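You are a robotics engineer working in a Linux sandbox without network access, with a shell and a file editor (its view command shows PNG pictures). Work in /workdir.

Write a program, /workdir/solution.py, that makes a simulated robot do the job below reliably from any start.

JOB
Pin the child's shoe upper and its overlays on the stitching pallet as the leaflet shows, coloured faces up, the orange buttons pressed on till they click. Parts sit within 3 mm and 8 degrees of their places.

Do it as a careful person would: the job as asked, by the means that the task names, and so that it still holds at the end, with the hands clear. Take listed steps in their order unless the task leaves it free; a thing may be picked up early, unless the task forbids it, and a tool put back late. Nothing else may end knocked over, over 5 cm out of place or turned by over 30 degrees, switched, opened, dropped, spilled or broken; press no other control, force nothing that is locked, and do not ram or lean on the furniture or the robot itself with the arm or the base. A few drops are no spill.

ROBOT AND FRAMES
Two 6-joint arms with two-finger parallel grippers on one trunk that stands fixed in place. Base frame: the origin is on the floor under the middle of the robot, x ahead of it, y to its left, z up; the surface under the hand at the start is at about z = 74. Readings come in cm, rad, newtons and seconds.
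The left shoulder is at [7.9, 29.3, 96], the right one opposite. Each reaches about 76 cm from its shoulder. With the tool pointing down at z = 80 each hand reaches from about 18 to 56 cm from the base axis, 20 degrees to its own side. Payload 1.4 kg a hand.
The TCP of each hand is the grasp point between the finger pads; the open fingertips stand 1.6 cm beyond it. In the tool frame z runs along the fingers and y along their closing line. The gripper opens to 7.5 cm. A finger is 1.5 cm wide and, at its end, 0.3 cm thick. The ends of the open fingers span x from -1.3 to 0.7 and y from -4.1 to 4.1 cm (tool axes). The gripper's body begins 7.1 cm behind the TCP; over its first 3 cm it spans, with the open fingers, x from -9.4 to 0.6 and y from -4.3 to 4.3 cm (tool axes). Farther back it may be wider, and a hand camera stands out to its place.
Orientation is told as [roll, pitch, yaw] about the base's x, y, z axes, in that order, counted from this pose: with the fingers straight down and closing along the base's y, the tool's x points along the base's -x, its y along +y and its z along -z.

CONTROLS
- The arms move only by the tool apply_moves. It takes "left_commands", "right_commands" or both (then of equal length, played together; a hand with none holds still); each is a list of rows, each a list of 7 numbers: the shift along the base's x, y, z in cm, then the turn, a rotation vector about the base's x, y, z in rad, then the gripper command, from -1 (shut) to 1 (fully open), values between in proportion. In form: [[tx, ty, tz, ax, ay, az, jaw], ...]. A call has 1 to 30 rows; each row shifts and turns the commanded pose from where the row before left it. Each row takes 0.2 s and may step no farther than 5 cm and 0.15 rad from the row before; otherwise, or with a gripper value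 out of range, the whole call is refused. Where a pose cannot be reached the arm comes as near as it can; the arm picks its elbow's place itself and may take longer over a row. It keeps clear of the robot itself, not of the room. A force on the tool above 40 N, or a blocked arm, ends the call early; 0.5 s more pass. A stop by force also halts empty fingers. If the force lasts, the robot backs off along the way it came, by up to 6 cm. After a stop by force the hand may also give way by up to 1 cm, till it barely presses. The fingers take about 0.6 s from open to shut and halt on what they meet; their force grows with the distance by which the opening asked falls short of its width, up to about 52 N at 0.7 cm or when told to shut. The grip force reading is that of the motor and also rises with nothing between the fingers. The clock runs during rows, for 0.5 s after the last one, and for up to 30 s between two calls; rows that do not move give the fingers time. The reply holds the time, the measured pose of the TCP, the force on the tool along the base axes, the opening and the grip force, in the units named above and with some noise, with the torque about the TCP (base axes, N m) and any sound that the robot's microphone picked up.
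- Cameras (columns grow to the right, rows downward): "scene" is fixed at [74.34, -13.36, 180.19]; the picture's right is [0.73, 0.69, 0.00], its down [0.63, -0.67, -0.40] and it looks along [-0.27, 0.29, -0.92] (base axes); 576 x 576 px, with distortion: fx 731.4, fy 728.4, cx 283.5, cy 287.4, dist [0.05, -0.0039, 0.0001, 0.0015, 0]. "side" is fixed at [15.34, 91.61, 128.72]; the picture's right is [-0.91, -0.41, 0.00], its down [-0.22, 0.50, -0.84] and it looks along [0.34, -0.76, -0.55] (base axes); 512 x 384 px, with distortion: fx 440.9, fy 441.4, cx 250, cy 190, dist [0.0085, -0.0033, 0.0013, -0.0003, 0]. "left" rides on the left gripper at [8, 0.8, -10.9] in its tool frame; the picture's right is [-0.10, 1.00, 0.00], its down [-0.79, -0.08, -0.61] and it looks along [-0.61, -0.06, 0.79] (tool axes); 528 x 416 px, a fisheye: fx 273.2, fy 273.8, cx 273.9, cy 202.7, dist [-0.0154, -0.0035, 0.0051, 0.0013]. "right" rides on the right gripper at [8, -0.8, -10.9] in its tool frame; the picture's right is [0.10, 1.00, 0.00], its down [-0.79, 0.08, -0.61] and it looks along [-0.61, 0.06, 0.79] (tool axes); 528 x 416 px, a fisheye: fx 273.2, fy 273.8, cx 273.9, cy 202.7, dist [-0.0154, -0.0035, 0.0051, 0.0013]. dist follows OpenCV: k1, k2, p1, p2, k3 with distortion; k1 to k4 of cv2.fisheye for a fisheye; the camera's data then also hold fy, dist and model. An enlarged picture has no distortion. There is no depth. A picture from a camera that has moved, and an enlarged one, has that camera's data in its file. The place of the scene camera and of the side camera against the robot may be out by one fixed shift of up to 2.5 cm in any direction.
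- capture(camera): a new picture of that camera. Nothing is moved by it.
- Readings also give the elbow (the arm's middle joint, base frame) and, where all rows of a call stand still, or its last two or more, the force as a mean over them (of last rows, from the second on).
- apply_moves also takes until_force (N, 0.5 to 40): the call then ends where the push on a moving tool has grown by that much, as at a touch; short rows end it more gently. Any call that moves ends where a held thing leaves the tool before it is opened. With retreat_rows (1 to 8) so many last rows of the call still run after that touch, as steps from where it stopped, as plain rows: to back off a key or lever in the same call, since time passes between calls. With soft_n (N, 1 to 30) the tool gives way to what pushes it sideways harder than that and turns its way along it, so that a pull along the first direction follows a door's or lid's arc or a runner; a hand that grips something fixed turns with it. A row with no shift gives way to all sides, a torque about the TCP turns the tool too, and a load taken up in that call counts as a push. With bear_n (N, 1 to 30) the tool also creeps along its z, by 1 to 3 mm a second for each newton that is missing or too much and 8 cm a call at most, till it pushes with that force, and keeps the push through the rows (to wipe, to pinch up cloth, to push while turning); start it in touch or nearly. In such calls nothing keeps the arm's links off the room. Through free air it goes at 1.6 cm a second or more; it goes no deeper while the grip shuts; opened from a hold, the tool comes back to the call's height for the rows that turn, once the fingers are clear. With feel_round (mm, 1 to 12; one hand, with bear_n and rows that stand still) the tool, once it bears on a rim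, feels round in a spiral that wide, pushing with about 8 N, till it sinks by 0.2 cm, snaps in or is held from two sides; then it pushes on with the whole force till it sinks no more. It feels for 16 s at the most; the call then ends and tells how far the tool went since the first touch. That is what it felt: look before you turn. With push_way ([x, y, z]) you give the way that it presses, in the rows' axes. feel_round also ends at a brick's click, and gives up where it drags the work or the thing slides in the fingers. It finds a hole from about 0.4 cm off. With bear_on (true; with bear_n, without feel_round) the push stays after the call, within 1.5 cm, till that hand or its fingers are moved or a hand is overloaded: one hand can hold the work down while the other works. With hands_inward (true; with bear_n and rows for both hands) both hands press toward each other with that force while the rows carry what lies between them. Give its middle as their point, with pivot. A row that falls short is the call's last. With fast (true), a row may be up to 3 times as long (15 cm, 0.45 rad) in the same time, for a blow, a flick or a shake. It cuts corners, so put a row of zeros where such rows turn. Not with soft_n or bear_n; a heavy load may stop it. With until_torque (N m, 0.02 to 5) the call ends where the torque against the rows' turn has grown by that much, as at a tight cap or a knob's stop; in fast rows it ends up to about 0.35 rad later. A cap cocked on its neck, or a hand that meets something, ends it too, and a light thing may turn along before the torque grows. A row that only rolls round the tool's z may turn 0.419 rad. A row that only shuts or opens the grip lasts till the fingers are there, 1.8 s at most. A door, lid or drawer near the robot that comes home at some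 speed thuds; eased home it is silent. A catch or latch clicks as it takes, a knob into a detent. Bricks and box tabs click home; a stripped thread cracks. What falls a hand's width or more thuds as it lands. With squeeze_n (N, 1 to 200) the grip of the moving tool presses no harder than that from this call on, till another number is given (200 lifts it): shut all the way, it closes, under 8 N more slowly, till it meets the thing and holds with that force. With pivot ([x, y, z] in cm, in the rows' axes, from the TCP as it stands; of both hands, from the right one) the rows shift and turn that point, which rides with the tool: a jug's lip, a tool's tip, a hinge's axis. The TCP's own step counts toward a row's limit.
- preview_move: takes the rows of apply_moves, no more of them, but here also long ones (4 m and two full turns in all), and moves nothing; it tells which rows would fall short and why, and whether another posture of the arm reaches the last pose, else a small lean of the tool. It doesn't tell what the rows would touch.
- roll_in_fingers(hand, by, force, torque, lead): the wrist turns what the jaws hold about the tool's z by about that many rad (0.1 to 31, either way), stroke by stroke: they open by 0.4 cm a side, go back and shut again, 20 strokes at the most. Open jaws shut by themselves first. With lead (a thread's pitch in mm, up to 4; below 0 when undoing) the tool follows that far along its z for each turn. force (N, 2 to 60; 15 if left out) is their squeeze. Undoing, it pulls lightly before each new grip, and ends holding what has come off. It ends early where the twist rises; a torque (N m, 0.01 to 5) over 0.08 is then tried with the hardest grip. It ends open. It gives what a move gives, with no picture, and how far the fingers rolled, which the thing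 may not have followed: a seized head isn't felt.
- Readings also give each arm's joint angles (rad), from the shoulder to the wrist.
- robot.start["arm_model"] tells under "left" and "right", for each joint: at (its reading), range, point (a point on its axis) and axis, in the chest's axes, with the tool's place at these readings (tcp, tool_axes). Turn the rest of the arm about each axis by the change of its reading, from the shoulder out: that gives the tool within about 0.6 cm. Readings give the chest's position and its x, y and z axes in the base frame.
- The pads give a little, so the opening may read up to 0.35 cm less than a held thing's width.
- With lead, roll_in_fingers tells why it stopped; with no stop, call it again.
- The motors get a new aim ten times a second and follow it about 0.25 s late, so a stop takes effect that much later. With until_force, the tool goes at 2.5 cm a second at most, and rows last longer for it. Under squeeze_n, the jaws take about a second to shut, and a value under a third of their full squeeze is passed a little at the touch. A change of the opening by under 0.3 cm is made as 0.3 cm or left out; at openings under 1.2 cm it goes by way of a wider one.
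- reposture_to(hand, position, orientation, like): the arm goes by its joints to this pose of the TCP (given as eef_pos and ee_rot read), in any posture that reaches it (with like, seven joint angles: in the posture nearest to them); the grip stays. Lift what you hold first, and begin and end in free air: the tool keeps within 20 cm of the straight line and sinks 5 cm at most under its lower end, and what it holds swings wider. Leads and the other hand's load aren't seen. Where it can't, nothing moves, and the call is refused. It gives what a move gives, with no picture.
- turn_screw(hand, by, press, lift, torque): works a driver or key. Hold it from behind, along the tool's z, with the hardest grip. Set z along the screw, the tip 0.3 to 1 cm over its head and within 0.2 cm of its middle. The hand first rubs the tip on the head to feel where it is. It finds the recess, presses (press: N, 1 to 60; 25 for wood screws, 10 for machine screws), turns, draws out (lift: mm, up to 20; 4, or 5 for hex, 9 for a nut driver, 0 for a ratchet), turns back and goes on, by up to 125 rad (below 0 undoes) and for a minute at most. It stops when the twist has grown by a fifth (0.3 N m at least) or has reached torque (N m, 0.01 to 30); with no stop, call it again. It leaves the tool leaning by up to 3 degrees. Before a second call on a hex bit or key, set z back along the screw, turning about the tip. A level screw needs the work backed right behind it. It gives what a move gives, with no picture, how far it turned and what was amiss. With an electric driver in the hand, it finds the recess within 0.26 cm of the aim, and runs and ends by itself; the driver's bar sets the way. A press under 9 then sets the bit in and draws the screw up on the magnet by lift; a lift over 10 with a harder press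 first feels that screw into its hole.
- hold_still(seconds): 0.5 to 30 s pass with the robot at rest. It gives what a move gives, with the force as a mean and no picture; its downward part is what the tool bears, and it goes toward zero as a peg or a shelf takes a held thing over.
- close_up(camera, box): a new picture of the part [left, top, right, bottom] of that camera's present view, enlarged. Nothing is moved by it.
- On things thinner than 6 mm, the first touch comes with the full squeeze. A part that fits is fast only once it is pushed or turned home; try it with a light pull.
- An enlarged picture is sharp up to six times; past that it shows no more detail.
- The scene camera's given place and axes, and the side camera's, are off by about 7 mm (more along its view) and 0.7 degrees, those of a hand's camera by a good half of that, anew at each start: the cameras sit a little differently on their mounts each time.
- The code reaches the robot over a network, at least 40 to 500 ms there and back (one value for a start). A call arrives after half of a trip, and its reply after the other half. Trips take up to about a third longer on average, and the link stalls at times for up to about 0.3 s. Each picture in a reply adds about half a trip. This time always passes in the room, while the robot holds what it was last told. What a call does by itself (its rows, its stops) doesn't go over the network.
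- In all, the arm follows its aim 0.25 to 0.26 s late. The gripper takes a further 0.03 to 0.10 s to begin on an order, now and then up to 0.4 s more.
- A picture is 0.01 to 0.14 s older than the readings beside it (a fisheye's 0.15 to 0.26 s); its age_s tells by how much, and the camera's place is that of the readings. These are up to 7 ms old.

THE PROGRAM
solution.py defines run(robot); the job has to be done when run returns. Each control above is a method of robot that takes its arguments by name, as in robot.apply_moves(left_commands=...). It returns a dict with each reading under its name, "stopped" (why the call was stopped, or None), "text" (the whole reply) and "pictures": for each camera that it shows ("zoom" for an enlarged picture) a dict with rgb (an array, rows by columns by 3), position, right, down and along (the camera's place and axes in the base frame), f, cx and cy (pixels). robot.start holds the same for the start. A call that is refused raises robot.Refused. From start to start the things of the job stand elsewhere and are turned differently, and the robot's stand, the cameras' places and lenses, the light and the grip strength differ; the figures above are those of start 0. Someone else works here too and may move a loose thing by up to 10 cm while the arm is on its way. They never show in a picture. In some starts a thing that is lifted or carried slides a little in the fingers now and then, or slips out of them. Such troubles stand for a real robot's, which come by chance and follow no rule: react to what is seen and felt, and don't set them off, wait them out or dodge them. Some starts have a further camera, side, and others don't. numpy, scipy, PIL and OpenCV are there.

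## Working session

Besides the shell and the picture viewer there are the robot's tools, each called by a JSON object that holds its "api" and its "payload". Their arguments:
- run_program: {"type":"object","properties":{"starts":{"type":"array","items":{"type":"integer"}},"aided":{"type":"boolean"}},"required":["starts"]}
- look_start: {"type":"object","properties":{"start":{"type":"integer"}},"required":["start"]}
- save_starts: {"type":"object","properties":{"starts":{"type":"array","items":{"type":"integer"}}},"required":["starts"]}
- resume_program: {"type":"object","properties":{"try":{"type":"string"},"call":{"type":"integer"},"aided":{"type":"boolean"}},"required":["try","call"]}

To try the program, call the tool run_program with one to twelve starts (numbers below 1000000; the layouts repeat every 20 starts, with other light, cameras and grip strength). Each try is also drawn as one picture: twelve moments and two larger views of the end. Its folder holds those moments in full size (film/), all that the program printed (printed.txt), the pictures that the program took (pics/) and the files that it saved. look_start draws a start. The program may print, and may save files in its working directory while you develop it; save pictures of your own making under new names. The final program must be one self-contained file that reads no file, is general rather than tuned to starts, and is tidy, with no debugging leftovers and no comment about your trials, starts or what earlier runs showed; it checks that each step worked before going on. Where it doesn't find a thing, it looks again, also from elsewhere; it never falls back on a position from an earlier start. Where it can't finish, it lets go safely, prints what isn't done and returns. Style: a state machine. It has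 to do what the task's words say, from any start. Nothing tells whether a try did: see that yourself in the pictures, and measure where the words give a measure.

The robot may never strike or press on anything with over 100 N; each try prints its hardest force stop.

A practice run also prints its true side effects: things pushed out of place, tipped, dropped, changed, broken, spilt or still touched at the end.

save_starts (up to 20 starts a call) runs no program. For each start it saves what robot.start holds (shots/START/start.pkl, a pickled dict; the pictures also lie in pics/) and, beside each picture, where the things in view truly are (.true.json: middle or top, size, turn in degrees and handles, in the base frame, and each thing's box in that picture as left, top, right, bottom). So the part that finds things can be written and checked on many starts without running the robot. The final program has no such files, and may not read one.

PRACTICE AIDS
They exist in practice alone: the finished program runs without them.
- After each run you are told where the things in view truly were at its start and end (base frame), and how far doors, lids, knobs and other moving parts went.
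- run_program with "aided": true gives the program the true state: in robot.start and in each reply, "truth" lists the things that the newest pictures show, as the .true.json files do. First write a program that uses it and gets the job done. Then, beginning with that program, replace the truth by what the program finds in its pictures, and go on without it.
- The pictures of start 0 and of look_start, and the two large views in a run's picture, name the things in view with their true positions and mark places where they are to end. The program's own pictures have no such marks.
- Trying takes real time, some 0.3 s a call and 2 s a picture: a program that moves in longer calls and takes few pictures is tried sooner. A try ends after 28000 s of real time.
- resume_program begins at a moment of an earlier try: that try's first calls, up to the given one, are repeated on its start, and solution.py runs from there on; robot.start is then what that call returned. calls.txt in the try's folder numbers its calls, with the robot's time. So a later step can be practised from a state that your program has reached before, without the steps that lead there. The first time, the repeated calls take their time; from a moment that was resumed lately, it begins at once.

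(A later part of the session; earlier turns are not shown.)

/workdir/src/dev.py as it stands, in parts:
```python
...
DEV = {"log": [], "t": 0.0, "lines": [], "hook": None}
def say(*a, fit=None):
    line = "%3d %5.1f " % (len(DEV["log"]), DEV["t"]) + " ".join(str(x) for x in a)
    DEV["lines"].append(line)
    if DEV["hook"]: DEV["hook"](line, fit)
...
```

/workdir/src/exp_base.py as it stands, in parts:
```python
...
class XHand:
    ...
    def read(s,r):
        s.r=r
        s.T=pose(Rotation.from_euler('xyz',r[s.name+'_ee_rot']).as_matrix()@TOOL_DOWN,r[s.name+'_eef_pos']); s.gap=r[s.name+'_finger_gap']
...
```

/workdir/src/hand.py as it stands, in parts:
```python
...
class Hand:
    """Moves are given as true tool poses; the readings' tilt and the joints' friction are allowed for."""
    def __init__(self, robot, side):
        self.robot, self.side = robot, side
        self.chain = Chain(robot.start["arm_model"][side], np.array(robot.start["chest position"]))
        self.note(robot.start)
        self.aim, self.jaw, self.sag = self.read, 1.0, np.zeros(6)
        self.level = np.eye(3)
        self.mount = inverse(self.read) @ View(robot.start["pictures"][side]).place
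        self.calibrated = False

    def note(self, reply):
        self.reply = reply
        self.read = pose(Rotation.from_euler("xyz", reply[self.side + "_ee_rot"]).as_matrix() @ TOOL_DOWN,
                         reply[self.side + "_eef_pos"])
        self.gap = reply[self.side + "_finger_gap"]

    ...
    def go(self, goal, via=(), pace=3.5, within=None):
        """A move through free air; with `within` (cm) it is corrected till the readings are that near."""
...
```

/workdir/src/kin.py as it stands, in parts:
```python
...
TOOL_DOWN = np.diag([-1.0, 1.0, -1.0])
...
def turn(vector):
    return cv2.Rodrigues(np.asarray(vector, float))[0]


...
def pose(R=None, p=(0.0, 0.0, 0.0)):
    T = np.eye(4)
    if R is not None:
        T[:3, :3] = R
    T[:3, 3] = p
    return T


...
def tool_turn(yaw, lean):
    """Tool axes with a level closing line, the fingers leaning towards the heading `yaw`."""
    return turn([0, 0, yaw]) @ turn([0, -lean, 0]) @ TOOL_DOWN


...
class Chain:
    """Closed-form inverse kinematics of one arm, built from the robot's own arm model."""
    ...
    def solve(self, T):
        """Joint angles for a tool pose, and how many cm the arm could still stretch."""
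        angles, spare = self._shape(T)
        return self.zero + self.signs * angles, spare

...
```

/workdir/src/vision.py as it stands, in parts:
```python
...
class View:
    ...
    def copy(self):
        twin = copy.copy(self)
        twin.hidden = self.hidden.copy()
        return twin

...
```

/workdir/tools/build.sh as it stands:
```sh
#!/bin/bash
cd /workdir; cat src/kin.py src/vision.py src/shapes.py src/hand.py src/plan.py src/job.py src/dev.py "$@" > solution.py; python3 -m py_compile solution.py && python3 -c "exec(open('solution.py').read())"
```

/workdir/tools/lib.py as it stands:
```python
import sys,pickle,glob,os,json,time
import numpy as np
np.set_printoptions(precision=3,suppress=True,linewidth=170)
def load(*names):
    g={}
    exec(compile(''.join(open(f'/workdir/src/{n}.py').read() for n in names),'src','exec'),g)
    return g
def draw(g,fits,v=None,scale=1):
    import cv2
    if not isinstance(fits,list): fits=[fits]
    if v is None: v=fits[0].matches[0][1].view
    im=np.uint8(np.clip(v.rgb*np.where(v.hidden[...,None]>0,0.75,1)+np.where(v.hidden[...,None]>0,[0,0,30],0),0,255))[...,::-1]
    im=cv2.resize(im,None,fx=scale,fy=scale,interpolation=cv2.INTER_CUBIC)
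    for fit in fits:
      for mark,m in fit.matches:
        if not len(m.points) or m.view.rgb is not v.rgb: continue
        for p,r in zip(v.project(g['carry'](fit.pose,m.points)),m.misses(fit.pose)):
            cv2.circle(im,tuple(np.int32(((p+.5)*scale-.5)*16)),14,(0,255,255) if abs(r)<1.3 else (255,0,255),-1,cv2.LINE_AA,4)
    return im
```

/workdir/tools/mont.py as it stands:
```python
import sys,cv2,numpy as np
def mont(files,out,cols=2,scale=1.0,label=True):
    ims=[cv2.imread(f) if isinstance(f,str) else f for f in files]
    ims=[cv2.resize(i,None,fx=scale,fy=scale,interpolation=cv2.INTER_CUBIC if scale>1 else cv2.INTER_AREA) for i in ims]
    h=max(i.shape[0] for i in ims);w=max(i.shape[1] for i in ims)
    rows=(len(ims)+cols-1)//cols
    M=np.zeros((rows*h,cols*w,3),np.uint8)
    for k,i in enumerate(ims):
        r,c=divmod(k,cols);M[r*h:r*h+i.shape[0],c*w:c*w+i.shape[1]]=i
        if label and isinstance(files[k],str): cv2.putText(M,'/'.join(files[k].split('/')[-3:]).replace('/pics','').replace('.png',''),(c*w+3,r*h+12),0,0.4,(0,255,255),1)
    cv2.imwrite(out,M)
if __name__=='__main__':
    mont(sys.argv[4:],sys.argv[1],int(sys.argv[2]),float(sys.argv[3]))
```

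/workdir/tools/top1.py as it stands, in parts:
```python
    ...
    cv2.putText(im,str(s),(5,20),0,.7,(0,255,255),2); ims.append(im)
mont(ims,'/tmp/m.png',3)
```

View /workdir/runs/007_start9/film.png

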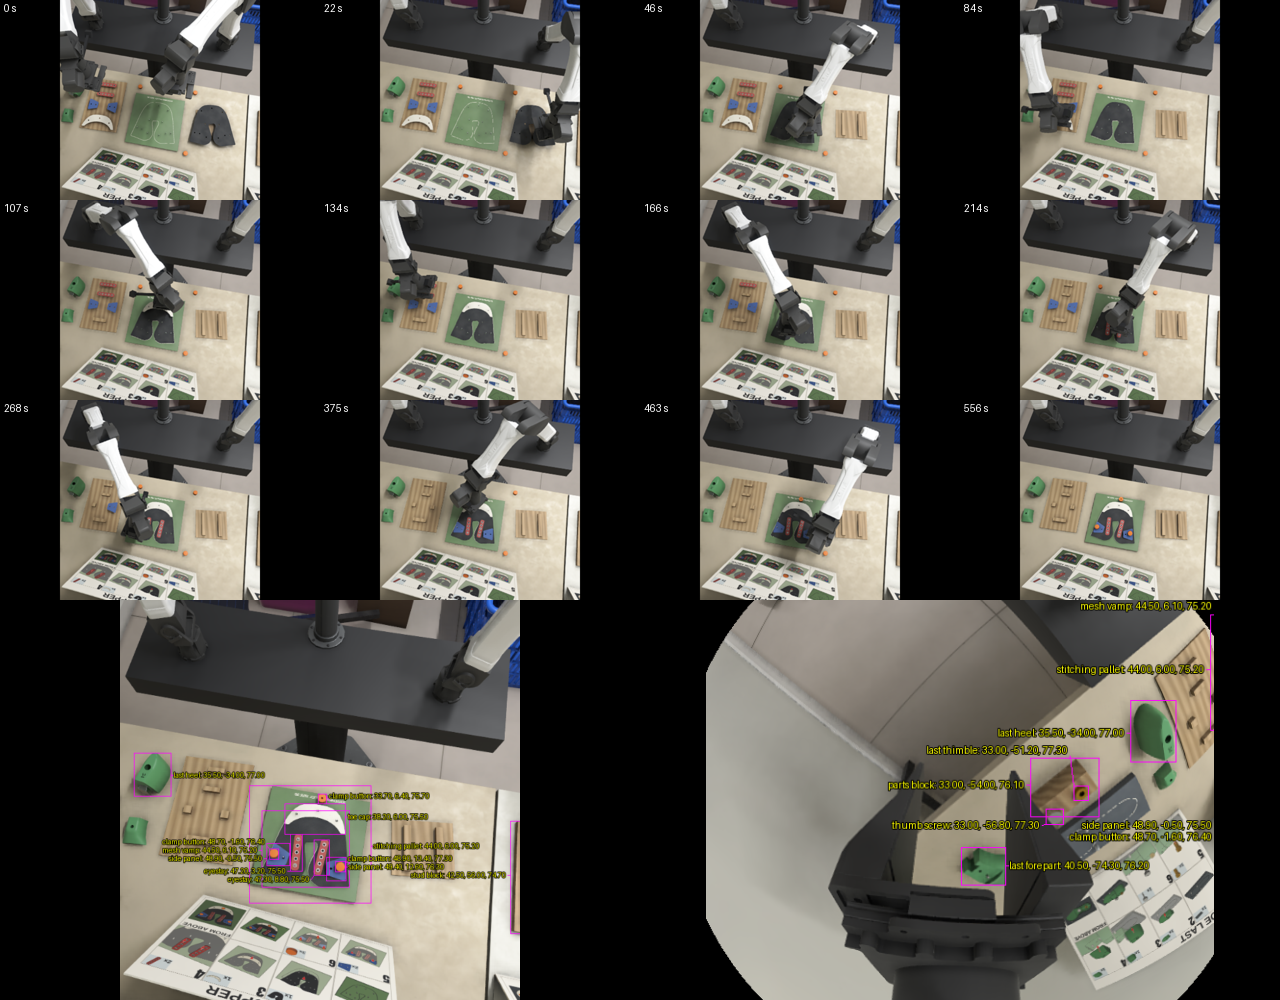

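```bash
cd /workdir && tail -n +76 runs/007_start9/trace.txt | grep -v -E "pallet \[| part \[|plan$|reach$|pinch$|carry$|align$" | awk '{$2="";print}' | sed 's/mean \[[^]]*\]//' | cut -c1-150 | awk '/miss/{printf "%s;",$0;next}{print}' | cut -c1-420; echo; head -32 runs/007_start4/trace.txt | cut -c1-150 | tail -24
```

```text
110  miss [ 0.02 -0.09]  z 1.66 1.68;116  miss [-0.15 0.15]  z 1.77 1.81;122  miss [0.01 0.05]  z 1.62 1.64;122  lower
123  force [-1.9, -2.1, 1.7] None [-0.1 -0.09 -0. ]
125  miss [ 0.08 -0.07]  z 0.85 0.88;125  release
129  miss [-0.01 -0.08]  z 0.38 0.43;129  eyestay right lean 20 cost 2.4 [-0.39 0. ]
131  found off [0.42 0.11 0.01]
138  at grip [-0.04 0.03 0.01] [1.4, -0.9, -0.2]
139  gap 1.72 15.9 width 1.8
145  miss [-0.04 -0.26]  z 3.94 4.01;151  miss [ 0.16 -0.01]  z 1.99 1.99;157  miss [ 0.18 -0.08]  z 1.49 1.51;163  miss [-0.17 0.1 ]  z 1.63 1.63;169  miss [ 0.06 -0.01]  z 1.63 1.64;169  lower
170  force [-4.8, -4.5, 3.2] None [-0.08 -0.16 -0.03]
172  miss [ 0.08 -0.08]  z 0.76 0.78;172  release
176  miss [ 0.09 -0.12]  z 0.47 0.51;176  eyestay left lean 28 cost 3.2 [ 0.47 -0. ]
180  found off [-0.21 -0.35 0.74]
186  at grip [ 0.04 0.01 -0.01] [-1.3, 1.9, 0.6]
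187  gap 1.7 16.6 width 1.8
193  miss [-1.29 -0.58]  z 4.17 4.19;199  miss [-0.23 0.21]  z 2.29 2.29;205  miss [0.04 0. ]  z 1.6 1.6;205  lower
206  force [0.8, -1.1, 2.2] None [0.08 0.12 0.1 ]
208  miss [ 0.05 -0.01]  z 0.98 1.01;208  release
212  miss [0.05 0.04]  z 0.45 0.51;212  side panel right lean 20 cost 2.1 [ 0.39 -0. ]
215  found off [ 0.57 -0.05 0.16]
223  at grip [-0.01 0. 0.13] [6.6, 1.9, -2.0]
224  gap 4.12 17.2 width 4.2
230  miss [1.19 0.28]  z 3.76 3.77;236  miss [ 0.21 -0.2 ]  z 1.76 1.78;242  miss [0.04 0.08]  z 1.78 1.79;248  miss [0.08 0.07]  z 1.72 1.72;254  miss [-0.14 0.03]  z 1.67 1.67;260  miss [-0.01 0.18]  z 1.82 1.82;266  miss [-0.12 0.09]  z 1.95 1.96;272  miss [ 0.06 -0.25]  z 1.37 1.38;276  lower
277  force [2.8, 3.3, -0.2] None [ 0.09 -0.13 0.2 ]
279  miss [ 0. -0.01]  z 1.02 1.02;279  release
283  miss [0.02 0.13]  z 0.42 0.44;283  side panel left lean 36 cost 6.6 [-0.57 0. ]
287  found off [-0.04 -0.38 0.38]
303  at grip [-0.16 0.23 -0.42] [1.5, -1.6, 0.8]
304  gap 4.12 16.6 width 4.2
310  miss [-1.19 -0.24]  z 4.37 4.38;316  miss [-0.06 0.11]  z 2.25 2.25;322  miss [-0.05 0.24]  z 1.67 1.68;328  miss [-0.13 -0.15]  z 1.58 1.58;334  miss [-0. 0.02]  z 1.56 1.57;334  lower
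335  force [-0.9, 0.7, 3.8] None [ 0.21 -0.14 0.64]
337  miss [0.12 0.24]  z 1.57 1.59;337  release
341  miss [ 0.21 -1.66]  z 1.9 2.17;341  button left lean 10 cost 1.1 [-0.17 0.29]
343  found off [-0.29 -0.78 -0.22]
352  at grip [-0.05 0.25 -0.2 ] [0.4, -0.7, -0.5]
353  gap 1.93 17.2 width 2.0
359  miss [-0.1 -0.22]  z 3.69 3.69;365  miss [-0.19 0. ]  z 2.21 2.21;371  miss [0.31 0.2 ]  z 1.87 1.87;377  miss [0.21 0.21]  z 1.8 1.8;383  miss [ 0.09 -0.08]  z 1.54 1.54;389  miss [-0.02 0.08]  z 1.87 1.87;395  miss [-0.07 0.05]  z 1.68 1.68;401  miss [ 0.02 -0.08]  z 1.59 1.59;405  lower
406  force [-0.3, 0.5, 3.3] None [0. 0.03 0.26]
408  miss [ 0.09 -0.04]  z 1.1 1.1;409  press -0.9 [-2.3, 1.6, 3.1] [-0.06 -0.11 -0.3 ] [] None
410  press -1.3 [0.4, -1.4, 7.1] [-0.06 -0.11 -0.33] [] None
411  press -1.7 [-1.3, -0.5, 9.1] [ 0. -0.02 -0.37] [] None
412  release
416  miss [-0.03 0.01]  z 0.49 0.49;416  button left lean 0 cost 1.4 [-0.1 0.03]
418  found off [ 0.29 -0.07 -0.61]
426  at grip [-0.17 0.03 -0.06] [0.3, 0.2, 1.8]
427  gap 1.93 16.1 width 2.0
433  miss [ 0.38 -0.31]  z 3.83 3.83;439  miss [-0.01 0.09]  z 2.21 2.21;445  miss [0.1 0.29]  z 1.79 1.79;451  miss [-0.04 0.14]  z 1.62 1.62;457  miss [0.14 0.33]  z 1.73 1.73;463  miss [0.08 0.04]  z 1.77 1.77;469  miss [0.12 0.19]  z 1.91 1.91;475  miss [-0.02 0.1 ]  z 1.51 1.51;479  lower
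480  force [-1.4, -0.3, 3.6] None [ 0.09 -0.03 0.4 ]
482  miss [0.04 0.09]  z 1.3 1.3;483  press -0.9 [1.9, 1.3, 5.4] [ 0.06 -0.16 -0.12] [] None
484  press -1.3 [2.1, 1.5, 6.1] [ 0.08 -0.14 -0.16] [] None
485  press -1.7 [1.0, 1.2, 7.9] [ 0.09 -0.13 -0.19] [] None
486  release
490  miss [0.24 0.17]  z 1.26 1.26;490  button left lean 20 cost 2.3 [-0.57 0.15]
492  found off [ 0.76 0.21 -0.58]
507  at grip [0.07 0.06 0.07] [-1.7, 0.8, -0.1]
508  gap 1.93 16.0 width 2.0
514  miss [-0.03 0.17]  z 3.96 3.96;520  miss [ 0.01 -0.02]  z 2.1 2.1;526  miss [ 0.01 -0.08]  z 1.66 1.66;532  miss [-0.02 0.09]  z 1.59 1.59;538  miss [-0.01 0.18]  z 1.81 1.81;544  miss [-0.01 0.05]  z 1.6 1.6;544  lower
545  force [-1.8, 1.0, 2.1] None [-0.02 -0.01 0.32]
547  miss [-0.06 0.05]  z 1.24 1.24;548  press -0.9 [0.2, 0.6, 2.2] [ 0.15 0.07 -0.43] [] None
549  press -1.3 [0.4, 0.0, 3.7] [ 0.12 -0.14 -0.81] [] None
550  press -1.7 [1.9, -2.4, 5.4] [ 0.21 0.01 -0.86] [] None
551  release
555  miss [0.14 0.11]  z 0.42 0.42;555  finish

  6  16.5  mount True [  8.07   0.95 -11.04]
  7  16.5  pallet [45.4  11.92 75.06] inner 0.98 [(76, 76), (18, 22), (187, 187)] doubt 0.011
  7  16.5 plan
  7  16.5 vamp left lean 10 cost 1.3 [-4.5   0.04]
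  7  16.5 reach
  9  22.0  found off [-0.41 -0.22 -0.23]
  9  22.0 pinch
 15  27.3  part [50.03 38.69 76.01] tilt [-0.2 -1.4] moved [-0.04  0.05  0.08] [(157, 173)] doubt 0.009
 19  33.0  at grip [-0.02  0.08  0.01] [2.0, 0.4, -1.4]
 20  34.5  gap 6.62 16.9 width 6.76
 23  36.2  part [50.07 38.78 79.01] tilt [-0.1 -1.4] moved [-0.06  0.04 -0.02] [(143, 149)] doubt 0.010
 23  36.2 carry
 24  40.7 align
 26  40.7  part [45.14 11.75 79.33] tilt [-0.1  0.3] moved [-0.    0.01  0.  ] [(140, 149)] doubt 0.011
 26  40.7  pallet [45.14 11.9  75.05] inner 0.69 [(75, 76), (0, 0), (31, 31)] doubt 0.018
 26  40.7  miss [0.18 0.02] mean [0.16 0.02] z 3.82 4.04
 32  46.3  part [44.73 12.11 77.25] tilt [ 0.5 -0.4] moved [-0. -0. -0.] [(137, 149)] doubt 0.011
 32  46.3  pallet [45.11 11.91 75.06] inner 0.38 [(90, 90), (0, 0), (7, 8)] doubt 0.017
 32  46.3  miss [-0.18 -0.4 ] mean [-0.18 -0.4 ] z 1.66 1.88
 38  51.5  part [45.1  11.8  77.05] tilt [-0.3 -0.1] moved [0. 0. 0.] [(133, 149)] doubt 0.012
 38  51.5  pallet [45.1  11.81 75.13] inner 0.50 [(84, 84), (0, 0), (14, 14)] doubt 0.014
 38  51.5  miss [0.02 0.02] mean [0.01 0.01] z 1.48 1.56
 38  51.5 lower
 39  54.1  force [-2.3, 1.2, 1.8] None [ 0.27 -0.08  0.45]
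```

```bash
cd /workdir && cat > tools/mot2.py <<'E'
from lib import *
g=load('kin','vision','shapes','hand'); globals().update(g)
def moves(run):
    st,log=pickle.load(open(f'runs/{run}/rec.pkl','rb'))
    out=[];S={}
    rd=lambda r,k: pose(Rotation.from_euler("xyz",r[k+"_ee_rot"]).as_matrix()@TOOL_DOWN,r[k+"_eef_pos"])
    for k in('left','right'):
        S[k]=dict(ch=Chain(st['arm_model'][k],np.array(st['chest position'])),aim=rd(st,k),read=rd(st,k),q=np.array(st[k+'_joint angles'])[[0,1,3,4,5,6]])
    for i,(name,kw,r) in enumerate(log):
        if name!='apply_moves': continue
        for k in S:
            if k+'_commands' not in kw: continue
            s=S[k]; a=s['aim']
            for row in kw[k+'_commands']: a=pose(turn(row[3:6])@a[:3,:3],a[:3,3]+row[:3])
            n=rd(r,k); q=lambda T:s['ch'].solve(T)[0]; qn=np.array(r[k+'_joint angles'])[[0,1,3,4,5,6]]
            if r['stopped']: a=n
            out.append(dict(i=i+1,side=k,a0=q(s['aim']),a1=q(a),r0=q(s['read']),r1=q(n),j0=s['q'],j1=qn,T=n,A=a,n=len(kw[k+'_commands']),r=r,t=r['t']))
            s['aim']=a;s['read']=n;s['q']=qn
    return out
if __name__=='__main__':
    M=moves(sys.argv[1]); f=lambda v:' '.join('%5.1f'%x if abs(x)<.1e3 else '%5.0f'%x for x in v*1e3)
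    for m in M:
        if int(sys.argv[2])<=m['i']<=int(sys.argv[3]): print('%3d %s n%-2d cmd'%(m['i'],m['side'][0],m['n']),f(m['a1']-m['a0']),'| got',f(m['r1']-m['r0']),'| lag',f(m['a1']-m['r1']))
    print(M[40]['r']['text'])
E
python3 tools/mot2.py 007_start9 20 64
```

```text
 21 l n16 cmd   619   266  -431   216  65.1   533 | got   620   253  -441   227  58.4   530 | lag   0.2   4.4   7.5 -10.2   7.7   5.0
 24 l n3  cmd   8.9  39.3   9.0 -44.2  11.3   5.3 | got   9.2  34.5  16.7 -52.8  15.3   3.7 | lag   0.0   9.2  -0.2  -1.6   3.7   6.6
 25 l n2  cmd  -6.0   0.0 -13.0  12.0  -4.0   0.4 | got  -5.8   3.4  -7.7   8.1  -3.3  -0.3 | lag  -0.2   5.8  -5.5   2.3   3.0   7.4
 26 l n2  cmd   6.0 -14.0  13.0 -12.0  -0.0   0.8 | got   3.0  -0.3   4.6  -8.9  -0.7   2.5 | lag   2.8  -7.9   3.0  -0.8   3.7   5.7
 27 l n2  cmd  -0.2  -0.0 -13.0  12.0   0.6  -0.5 | got  -0.2  -1.0  -8.0   9.0  -0.0  -0.2 | lag   2.8  -6.9  -2.1   2.2   4.4   5.4
 30 l n3  cmd   0.1  20.6  23.5 -31.9  -3.4  -0.5 | got   1.0   6.8  17.2 -24.6  -0.6   0.9 | lag   1.8   6.9   4.2  -5.1   1.6   4.0
 31 l n2  cmd  -5.8  -0.5 -13.0  12.0  -0.9  -7.2 | got  -5.1   1.9  -3.5   2.6  -0.6  -4.9 | lag   1.1   4.5  -5.2   4.4   1.2   1.7
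 32 l n2  cmd   6.0 -13.5  13.0   0.0  -0.4   8.0 | got   5.9  -0.5   0.4   3.2   2.2   4.1 | lag   1.3  -8.5   7.4   1.2  -1.3   5.6
 33 l n2  cmd  -6.0   0.0  -0.0 -12.0  -2.5  -0.6 | got  -4.0  -3.5   9.7 -10.1  -1.3   2.6 | lag  -0.7  -5.0  -2.3  -0.8  -2.5   2.4
 36 l n2  cmd   0.3  14.2 -12.8  10.9  -0.7  -8.1 | got  -0.6   0.9  -3.1   1.6  -0.8  -5.6 | lag   0.2   8.3 -12.0   8.5  -2.4  -0.2
 37 l n2  cmd   3.7   0.0  -2.6   3.1  -0.6   8.0 | got   3.0   4.8 -12.3   9.3  -0.9   3.2 | lag   0.9   3.5  -2.3   2.2  -2.1   4.7
 38 l n2  cmd  -6.0 -14.0  13.0 -12.0   0.3  -8.0 | got  -5.3  -0.7   4.2  -4.4  -2.8  -4.3 | lag   0.2  -9.8   6.5  -5.4   0.9   0.9
 39 l n2  cmd   6.0  -1.1   1.6  -0.1   4.3   8.0 | got   5.0   0.4   2.2   0.3   5.0   4.2 | lag   1.2 -11.2   5.9  -5.8   0.2   4.8
 42 l n2  cmd   3.3  -1.1  -0.5   0.6  -3.6   0.4 | got   3.1  -2.9   4.8  -4.0   0.7   0.9 | lag   1.4  -9.5   0.7  -1.2  -4.1   4.3
 43 l n2  cmd  -6.0  -0.3 -13.0  12.5  -1.6  -0.5 | got  -3.0  -0.9  -7.3   7.0  -1.4   0.9 | lag  -1.6  -8.9  -5.1   4.3  -4.4   3.0
 44 l n2  cmd   6.0   0.6  13.0 -12.0  -0.2  -6.1 | got   1.5   2.4  -1.0   1.3  -3.2  -4.2 | lag   2.9 -10.7   9.0  -9.0  -1.4   1.0
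 45 l n2  cmd  -0.1  -0.3   2.5  -1.9   4.0   8.0 | got   0.4  -5.3  14.2 -10.4   1.3   0.2 | lag   2.5  -5.6  -2.7  -0.5   1.3   8.8
 48 l n2  cmd  -6.4  13.8 -13.2  12.3   0.2   0.2 | got  -3.7   2.2  -7.7   8.6   0.7   3.6 | lag  -0.2   6.0  -8.3   3.2   0.8   5.5
 49 l n2  cmd   6.0   0.0  -0.4 -12.0   0.1  -8.0 | got   5.2   2.3  -5.2  -8.2   0.9  -3.9 | lag   0.6   3.7  -3.5  -0.6   0.0   1.4
 50 l n2  cmd  -6.0 -14.0  13.0  12.0  -4.1   8.0 | got  -6.3  -4.0  12.1   5.0  -3.3   1.1 | lag   0.9  -6.3  -2.6   6.4  -0.9   8.3
 51 l n2  cmd   6.0  14.0 -13.0   0.0   4.0   0.7 | got   4.2   7.2 -21.8  12.5   2.1   0.9 | lag   2.7   0.6   6.2  -6.1   1.0   8.0
 54 l n2  cmd  -6.5 -12.0  10.7  -9.1   0.6 -10.2 | got  -2.0  -3.2  14.3 -11.2   1.4  -0.0 | lag  -1.8  -8.3   2.6  -3.9   0.2  -2.3
 55 l n2  cmd   6.0  14.0 -13.0  12.0  -4.4  -0.7 | got   3.2   3.7  -8.9   9.5  -1.2  -0.3 | lag   0.9   2.1  -1.6  -1.4  -3.0  -2.6
 56 l n2  cmd  -6.0 -14.0  13.0 -12.0   0.4  -0.4 | got  -4.1  -3.3   8.3  -8.7  -1.3  -2.4 | lag  -1.0  -8.6   3.1  -4.7  -1.3  -0.6
 57 l n2  cmd   6.0   0.5 -13.0  12.0   3.6   8.0 | got   3.2  -0.3  -5.2   5.7   0.2   1.2 | lag   1.8  -7.8  -4.7   1.6   2.1   6.2
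 60 l n7  cmd  -0.6  27.2  22.8 -37.6   0.2   0.3 | got  -0.2  15.1  12.4 -28.7   1.8   3.6 | lag   1.4   4.3   5.8  -7.3   0.5   2.9
 63 l n1  cmd   0.0   0.0   0.0   0.0   0.0   0.0 | got  -0.1  -0.8   6.7  -8.1  -1.1  -2.3 | lag   1.5   5.1  -0.9   0.8   1.7   5.2
 64 l n4  cmd   0.0 -69.0 -40.3  93.5   0.0   0.0 | got  -0.2 -53.5 -40.4  89.1   0.6   1.2 | lag   1.8 -10.3  -0.7   5.2   1.1   4.0
t: 76.9
left_eef_pos: [9.24, 56.86, 97.29]
left_ee_rot: [-0.014, 0.015, 0.873]
left_force: [-0.3, 1.7, 0.6]
left_torque: [0.01, -0.05, 0.0]
left_finger_gap: 7.5
left_finger_force: 0.0
left_joint angles: [-1.375, 0.157, 0.0, 1.686, 1.319, 1.566, -0.503]
left_elbow: [7.18, 36.0, 122.09]
right_eef_pos: [47.51, -19.52, 82.92]
right_ee_rot: [0.0, -0.169, 1.613]
right_force: [7.9, 1.9, -1.0]
right_torque: [0.02, 0.07, -0.05]
right_finger_gap: 7.5
right_finger_force: 0.1
right_joint angles: [0.281, 0.707, 0.0, 1.452, 0.942, 1.405, -1.328]
right_elbow: [24.4, -24.72, 116.1]
right joints allow a turn about the tool's z of: [3.491, -0.698]
chest position: [-0.01, 0.01, 95.99]
chest axes: [[1.0, 0.0, 0.0], [0.0, 1.0, 0.0], [0.0, 0.0, 1.0]]
```

```bash
cd /workdir && cat > /tmp/e.py <<'E'

def _run(robot):
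    h=Hand(robot,'left')
    h.go(pose(tool_turn(0,0.3),(48,25,84)))
    def seq(tag,f,n=10):
        P=[]
        for i in range(n):
            h.note(f(i)); P.append(h.read[:3,3]-h.aim[:3,3])
        P=np.array(P)*10
        say(tag,'\n   x',P[:,0].round(1),'\n   y',P[:,1].round(1),'\n   z',P[:,2].round(1))
    Z=[0,0,0,0,0,0,1.0]
    seq('hold',lambda i:robot.hold_still(seconds=1.0),6)
    seq('still1',lambda i:robot.apply_moves(left_commands=[Z]),14)
    seq('still5',lambda i:robot.apply_moves(left_commands=[Z]*5),14)
    seq('other hand',lambda i:robot.apply_moves(right_commands=[Z]*2),8)
    seq('hold',lambda i:robot.hold_still(seconds=1.0),6)
    U=[0,0,.5,0,0,0,1.0];D=[0,0,-.5,0,0,0,1.0];d=[0,0,-.1,0,0,0,1.0]
    seq('updown',lambda i:robot.apply_moves(left_commands=[U,U,D,D]),14)
    seq('updown+still',lambda i:robot.apply_moves(left_commands=[U,U,D,D,Z,Z,Z]),14)
    seq('updown slow',lambda i:robot.apply_moves(left_commands=[U,U]+[d]*10),14)
    seq('updown until',lambda i:robot.apply_moves(left_commands=[U,U,D,D],until_force=30),14)
    seq('updown soft',lambda i:robot.apply_moves(left_commands=[U,U,D,D],soft_n=25),10)
    print('\n'.join(DEV['lines']))
E
tools/build.sh /tmp/e.py
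```

```text
(no output)
```

{"api": "run_program", "payload": {"starts": [9], "aided": true}}

```text
start 9: the program ran to its end; ended at 182 s after 115 calls; force stops 0; side effects: none; picture: runs/008_start9/film.png
truly, at the start (base frame, cm): stitching pallet middle [44.0, 6.0, 75.2], turned -89.0 degrees; mesh vamp middle [41.2, 31.0, 75.9], turned -83.0 degrees; toe cap middle [49.4, -19.1, 75.7], turned -87.0 degrees; eyestay middle [36.1, -19.7, 75.7], turned 3.0 degrees; side panel middle [41.6, -15.1, 75.7], turned 93.0 degrees; eyestay middle [31.1, -19.9, 75.7], turned 3.0 degrees; side panel middle [42.0, -23.9, 75.7], turned -87.0 degrees; clamp button middle [55.7, 21.4, 74.6], turned -13.0 degrees; clamp button middle [26.8, 21.8, 74.6], turned -107.0 degrees; clamp button middle [28.7, -4.7, 74.6], turned -115.0 degrees; overlay board middle [40.6, -19.5, 74.8], turned -87.0 degrees; last heel middle [35.5, -34.0, 77.0], turned -98.0 degrees; instep block middle [49.3, -34.1, 75.3], turned -84.0 degrees; vamp rest middle [40.7, 31.0, 74.8], turned -83.0 degrees; last thimble middle [33.0, -51.2, 77.3], turned -90.0 degrees; parts block middle [33.0, -54.0, 76.1], turned -90.0 degrees
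truly, at the end (base frame, cm): stitching pallet middle [44.0, 6.0, 75.2], turned -89.0 degrees; mesh vamp middle [41.2, 31.0, 75.9], turned -83.0 degrees; toe cap middle [49.4, -19.1, 75.7], turned -87.0 degrees; eyestay middle [36.1, -19.7, 75.7], turned 3.0 degrees; side panel middle [41.6, -15.1, 75.7], turned 93.0 degrees; eyestay middle [31.1, -19.9, 75.7], turned 3.0 degrees; side panel middle [42.0, -23.9, 75.7], turned -87.0 degrees; clamp button middle [55.7, 21.4, 74.6], turned -13.0 degrees; clamp button middle [26.8, 21.8, 74.6], turned -107.0 degrees; clamp button middle [28.7, -4.7, 74.6], turned -115.0 degrees; vamp rest middle [40.7, 31.0, 74.8], turned -83.0 degrees; overlay board middle [40.6, -19.5, 74.8], turned -87.0 degrees; last heel middle [35.5, -34.0, 77.0], turned -98.0 degrees; instep block middle [49.3, -34.1, 75.3], turned -84.0 degrees; short stud middle [47.5, 53.4, 75.8], turned -90.0 degrees; long stud middle [52.5, 53.4, 76.0], turned -90.0 degrees
  7  11.9 hold 
   x [-0.7 -0.7 -0.6 -0.6 -0.5 -0.5] 
   y [-0.5 -0.5 -0.5 -0.5 -0.5 -0.5] 
   z [0.7 0.7 0.7 0.7 0.7 0.7]
 21  22.5 still1 
   x [-0.5 -0.5 -0.5 -0.5 -0.4 -0.4 -0.4 -0.4 -0.4 -0.4 -0.4 -0.3 -0.3 -0.3] 
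   y [-0.5 -0.5 -0.5 -0.5 -0.5 -0.5 -0.5 -0.5 -0.4 -0.4 -0.4 -0.4 -0.4 -0.4] 
   z [0.7 0.7 0.7 0.7 0.7 0.7 0.7 0.7 0.7 0.7 0.7 0.7 0.7 0.7]
 35  44.3 still5 
   x [-0.3 -0.3 -0.3 -0.2 -0.2 -0.2 -0.2 -0.2 -0.2 -0.2 -0.2 -0.2 -0.2 -0.1] 
   y [-0.4 -0.4 -0.4 -0.4 -0.4 -0.4 -0.4 -0.3 -0.3 -0.3 -0.3 -0.3 -0.2 -0.2] 
   z [0.7 0.6 0.6 0.6 0.6 0.6 0.6 0.6 0.6 0.6 0.6 0.6 0.6 0.6]
 43  51.9 other hand 
   x [-0.1 -0.1 -0.1 -0.1 -0.1 -0.1 -0.1 -0.1] 
   y [-0.2 -0.2 -0.2 -0.2 -0.2 -0.2 -0.2 -0.2] 
   z [0.6 0.6 0.6 0.6 0.5 0.5 0.5 0.5]
 49  61.2 hold 
   x [-0.1  0.   0.   0.   0.   0. ] 
   y [-0.2 -0.2 -0.2 -0.2 -0.2 -0.2] 
   z [0.5 0.5 0.5 0.5 0.5 0.5]
 63  80.4 updown 
   x [0.  0.2 0.2 0.  1.  0.9 1.2 0.3 0.8 0.9 0.7 1.5 0.4 0.8] 
   y [-1.3 -0.3 -0.5 -0.9 -0.9 -0.4 -0.3  0.2  0.1 -0.4 -1.  -0.7 -0.9 -0.1] 
   z [0.6 1.8 1.8 1.5 2.5 2.6 2.9 1.9 2.7 2.7 2.7 2.9 2.7 2.1]
 77 107.7 updown+still 
   x [1.2 1.1 0.1 0.8 0.6 0.8 0.6 1.2 1.5 1.  1.5 0.2 1.3 1.1] 
   y [-0.3 -0.3 -0.3 -0.5 -0.5 -0.4 -0.7 -0.4 -0.4 -0.5 -0.5 -0.1 -0.7 -0.7] 
   z [3.1 3.2 2.2 3.2 3.  2.7 3.  3.1 2.8 2.8 3.3 2.4 3.1 3. ]
 91 149.1 updown slow 
   x [ 0.5  0.2  0.5 -0.3 -0.2  0.2  1.3  0.3 -0.1 -0.1 -0.2  0.4  0.3 -0.2] 
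   y [ 0.4 -0.5 -0.3 -0.3 -0.1  0.   0.  -0.6 -0.8 -0.3 -0.5 -0.1 -0.4  0.2] 
   z [2.3 2.4 2.7 2.3 2.1 2.8 3.3 2.8 2.6 2.6 2.7 3.  2.6 1.9]
105 168.2 updown until 
   x [0.4 0.9 0.4 0.9 1.3 1.1 0.9 1.1 0.8 0.6 0.7 1.4 0.6 1.1] 
   y [-0.8 -0.3 -0.3 -0.5 -0.2 -0.7  0.3 -0.7 -1.3 -0.8 -0.6 -0.2 -0.2 -0.1] 
   z [2.3 2.7 2.2 2.7 3.3 3.1 3.  3.  3.2 2.8 3.2 3.2 2.3 2.6]
115 181.8 updown soft 
   x [0.7 0.8 1.2 1.7 0.3 1.1 0.8 1.5 0.6 1. ] 
   y [-0.4 -0.7 -0.5 -0.5 -1.  -0.1 -1.  -0.3 -1.1 -0.3] 
   z [2.4 2.4 2.8 3.6 2.1 3.3 2.8 3.  2.6 2.5]
```

```bash
cd /workdir && cat > tools/pics.py <<'E'
from lib import *
import cv2
from mont import mont
st,log=pickle.load(open(f'runs/{sys.argv[1]}/rec.pkl','rb'))
ims=[]
for i in map(int,sys.argv[4:]):
    while not log[i-1][2].get('pictures'): i-=1
    im=cv2.imdecode(list(log[i-1][2]['pictures'].values())[0]['rgb'],1)[...,::-1].copy(); cv2.putText(im,str(i),(4,18),0,.6,(0,255,255),2); ims.append(im)
mont(ims,'/tmp/m.png',int(sys.argv[2]),float(sys.argv[3]))
E
python3 tools/pics.py 007_start9 4 0.8 349 403 408 416 544 547 554 555; python3 - <<'E'
import pickle
st,log=pickle.load(open('/workdir/runs/007_start9/rec.pkl','rb'))
keys=set()
for i,(n,k,r) in enumerate(log):
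    for l in r['text'].split('\n'):
        h=l.split(':')[0]
        if h not in keys and not h.startswith(('left_','right_')): keys.add(h); print(i+1,l[:150])
print(log[410][2].keys())
print([ (t['centre'],t['tilt']) for t in log[554][2]['truth'] if 'button' in t['name']])
E
```

```text
1 t: 3.9
1 left joints allow a turn about the tool's z of: [1.571, -2.793]
1 chest position: [-0.01, 0.01, 95.99]
1 chest axes: [[1.0, 0.0001, 0.0], [-0.0001, 1.0, 0.0], [0.0, 0.0, 1.0]]
2 right joints allow a turn about the tool's z of: [2.793, -1.571]
3 taken
6 1.49 times; it has an f, cx and cy of its own
12 1.03 times; it has an f, cx and cy of its own
20 0.69 times; it has an f, cx and cy of its own
29 0.68 times; it has an f, cx and cy of its own
66 1.17 times; it has an f, cx and cy of its own
70 1.61 times; it has an f, cx and cy of its own
75 1.80 times; it has an f, cx and cy of its own
83 1.74 times; it has an f, cx and cy of its own
86 1.75 times; it has an f, cx and cy of its own
129 1.84 times; it has an f, cx and cy of its own
135 3.88 times; it has an f, cx and cy of its own
142 4.05 times; it has an f, cx and cy of its own
145 4.08 times; it has an f, cx and cy of its own
163 4.09 times; it has an f, cx and cy of its own
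176 3.92 times; it has an f, cx and cy of its own
185 4.27 times; it has an f, cx and cy of its own
190 4.62 times; it has an f, cx and cy of its own
212 3.85 times; it has an f, cx and cy of its own
219 4.84 times; it has an f, cx and cy of its own
227 4.70 times; it has an f, cx and cy of its own
230 4.66 times; it has an f, cx and cy of its own
283 4.96 times; it has an f, cx and cy of its own
293 4.40 times; it has an f, cx and cy of its own
299 4.38 times; it has an f, cx and cy of its own
307 4.31 times; it has an f, cx and cy of its own
310 4.34 times; it has an f, cx and cy of its own
322 4.26 times; it has an f, cx and cy of its own
341 3.70 times; it has an f, cx and cy of its own
348 5.73 times; it has an f, cx and cy of its own
356 5.83 times; it has an f, cx and cy of its own
416 5.60 times; it has an f, cx and cy of its own
422 5.75 times; it has an f, cx and cy of its own
445 5.82 times; it has an f, cx and cy of its own
490 5.70 times; it has an f, cx and cy of its own
498 5.68 times; it has an f, cx and cy of its own
503 5.72 times; it has an f, cx and cy of its own
511 5.81 times; it has an f, cx and cy of its own
555 5.41 times; it has an f, cx and cy of its own
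dict_keys(['stopped', 'text', 't', 'left_eef_pos', 'left_ee_rot', 'left_force', 'left_torque', 'left_finger_gap', 'left_finger_force', 'left_joint angles', 'left_elbow', 'right_eef_pos', 'right_ee_rot', 'right_force', 'right_torque', 'right_finger_gap', 'right_finger_force', 'right_joint angles', 'right_elbow', "left joints allow a turn about the tool's z of", 'chest position', 'chest axes', 'truth', 'pictures'])
[([48.7, -1.6, 76.4], 0), ([48.9, 13.4, 77.3], 20), ([33.7, 6.4, 75.7], 180)]
```

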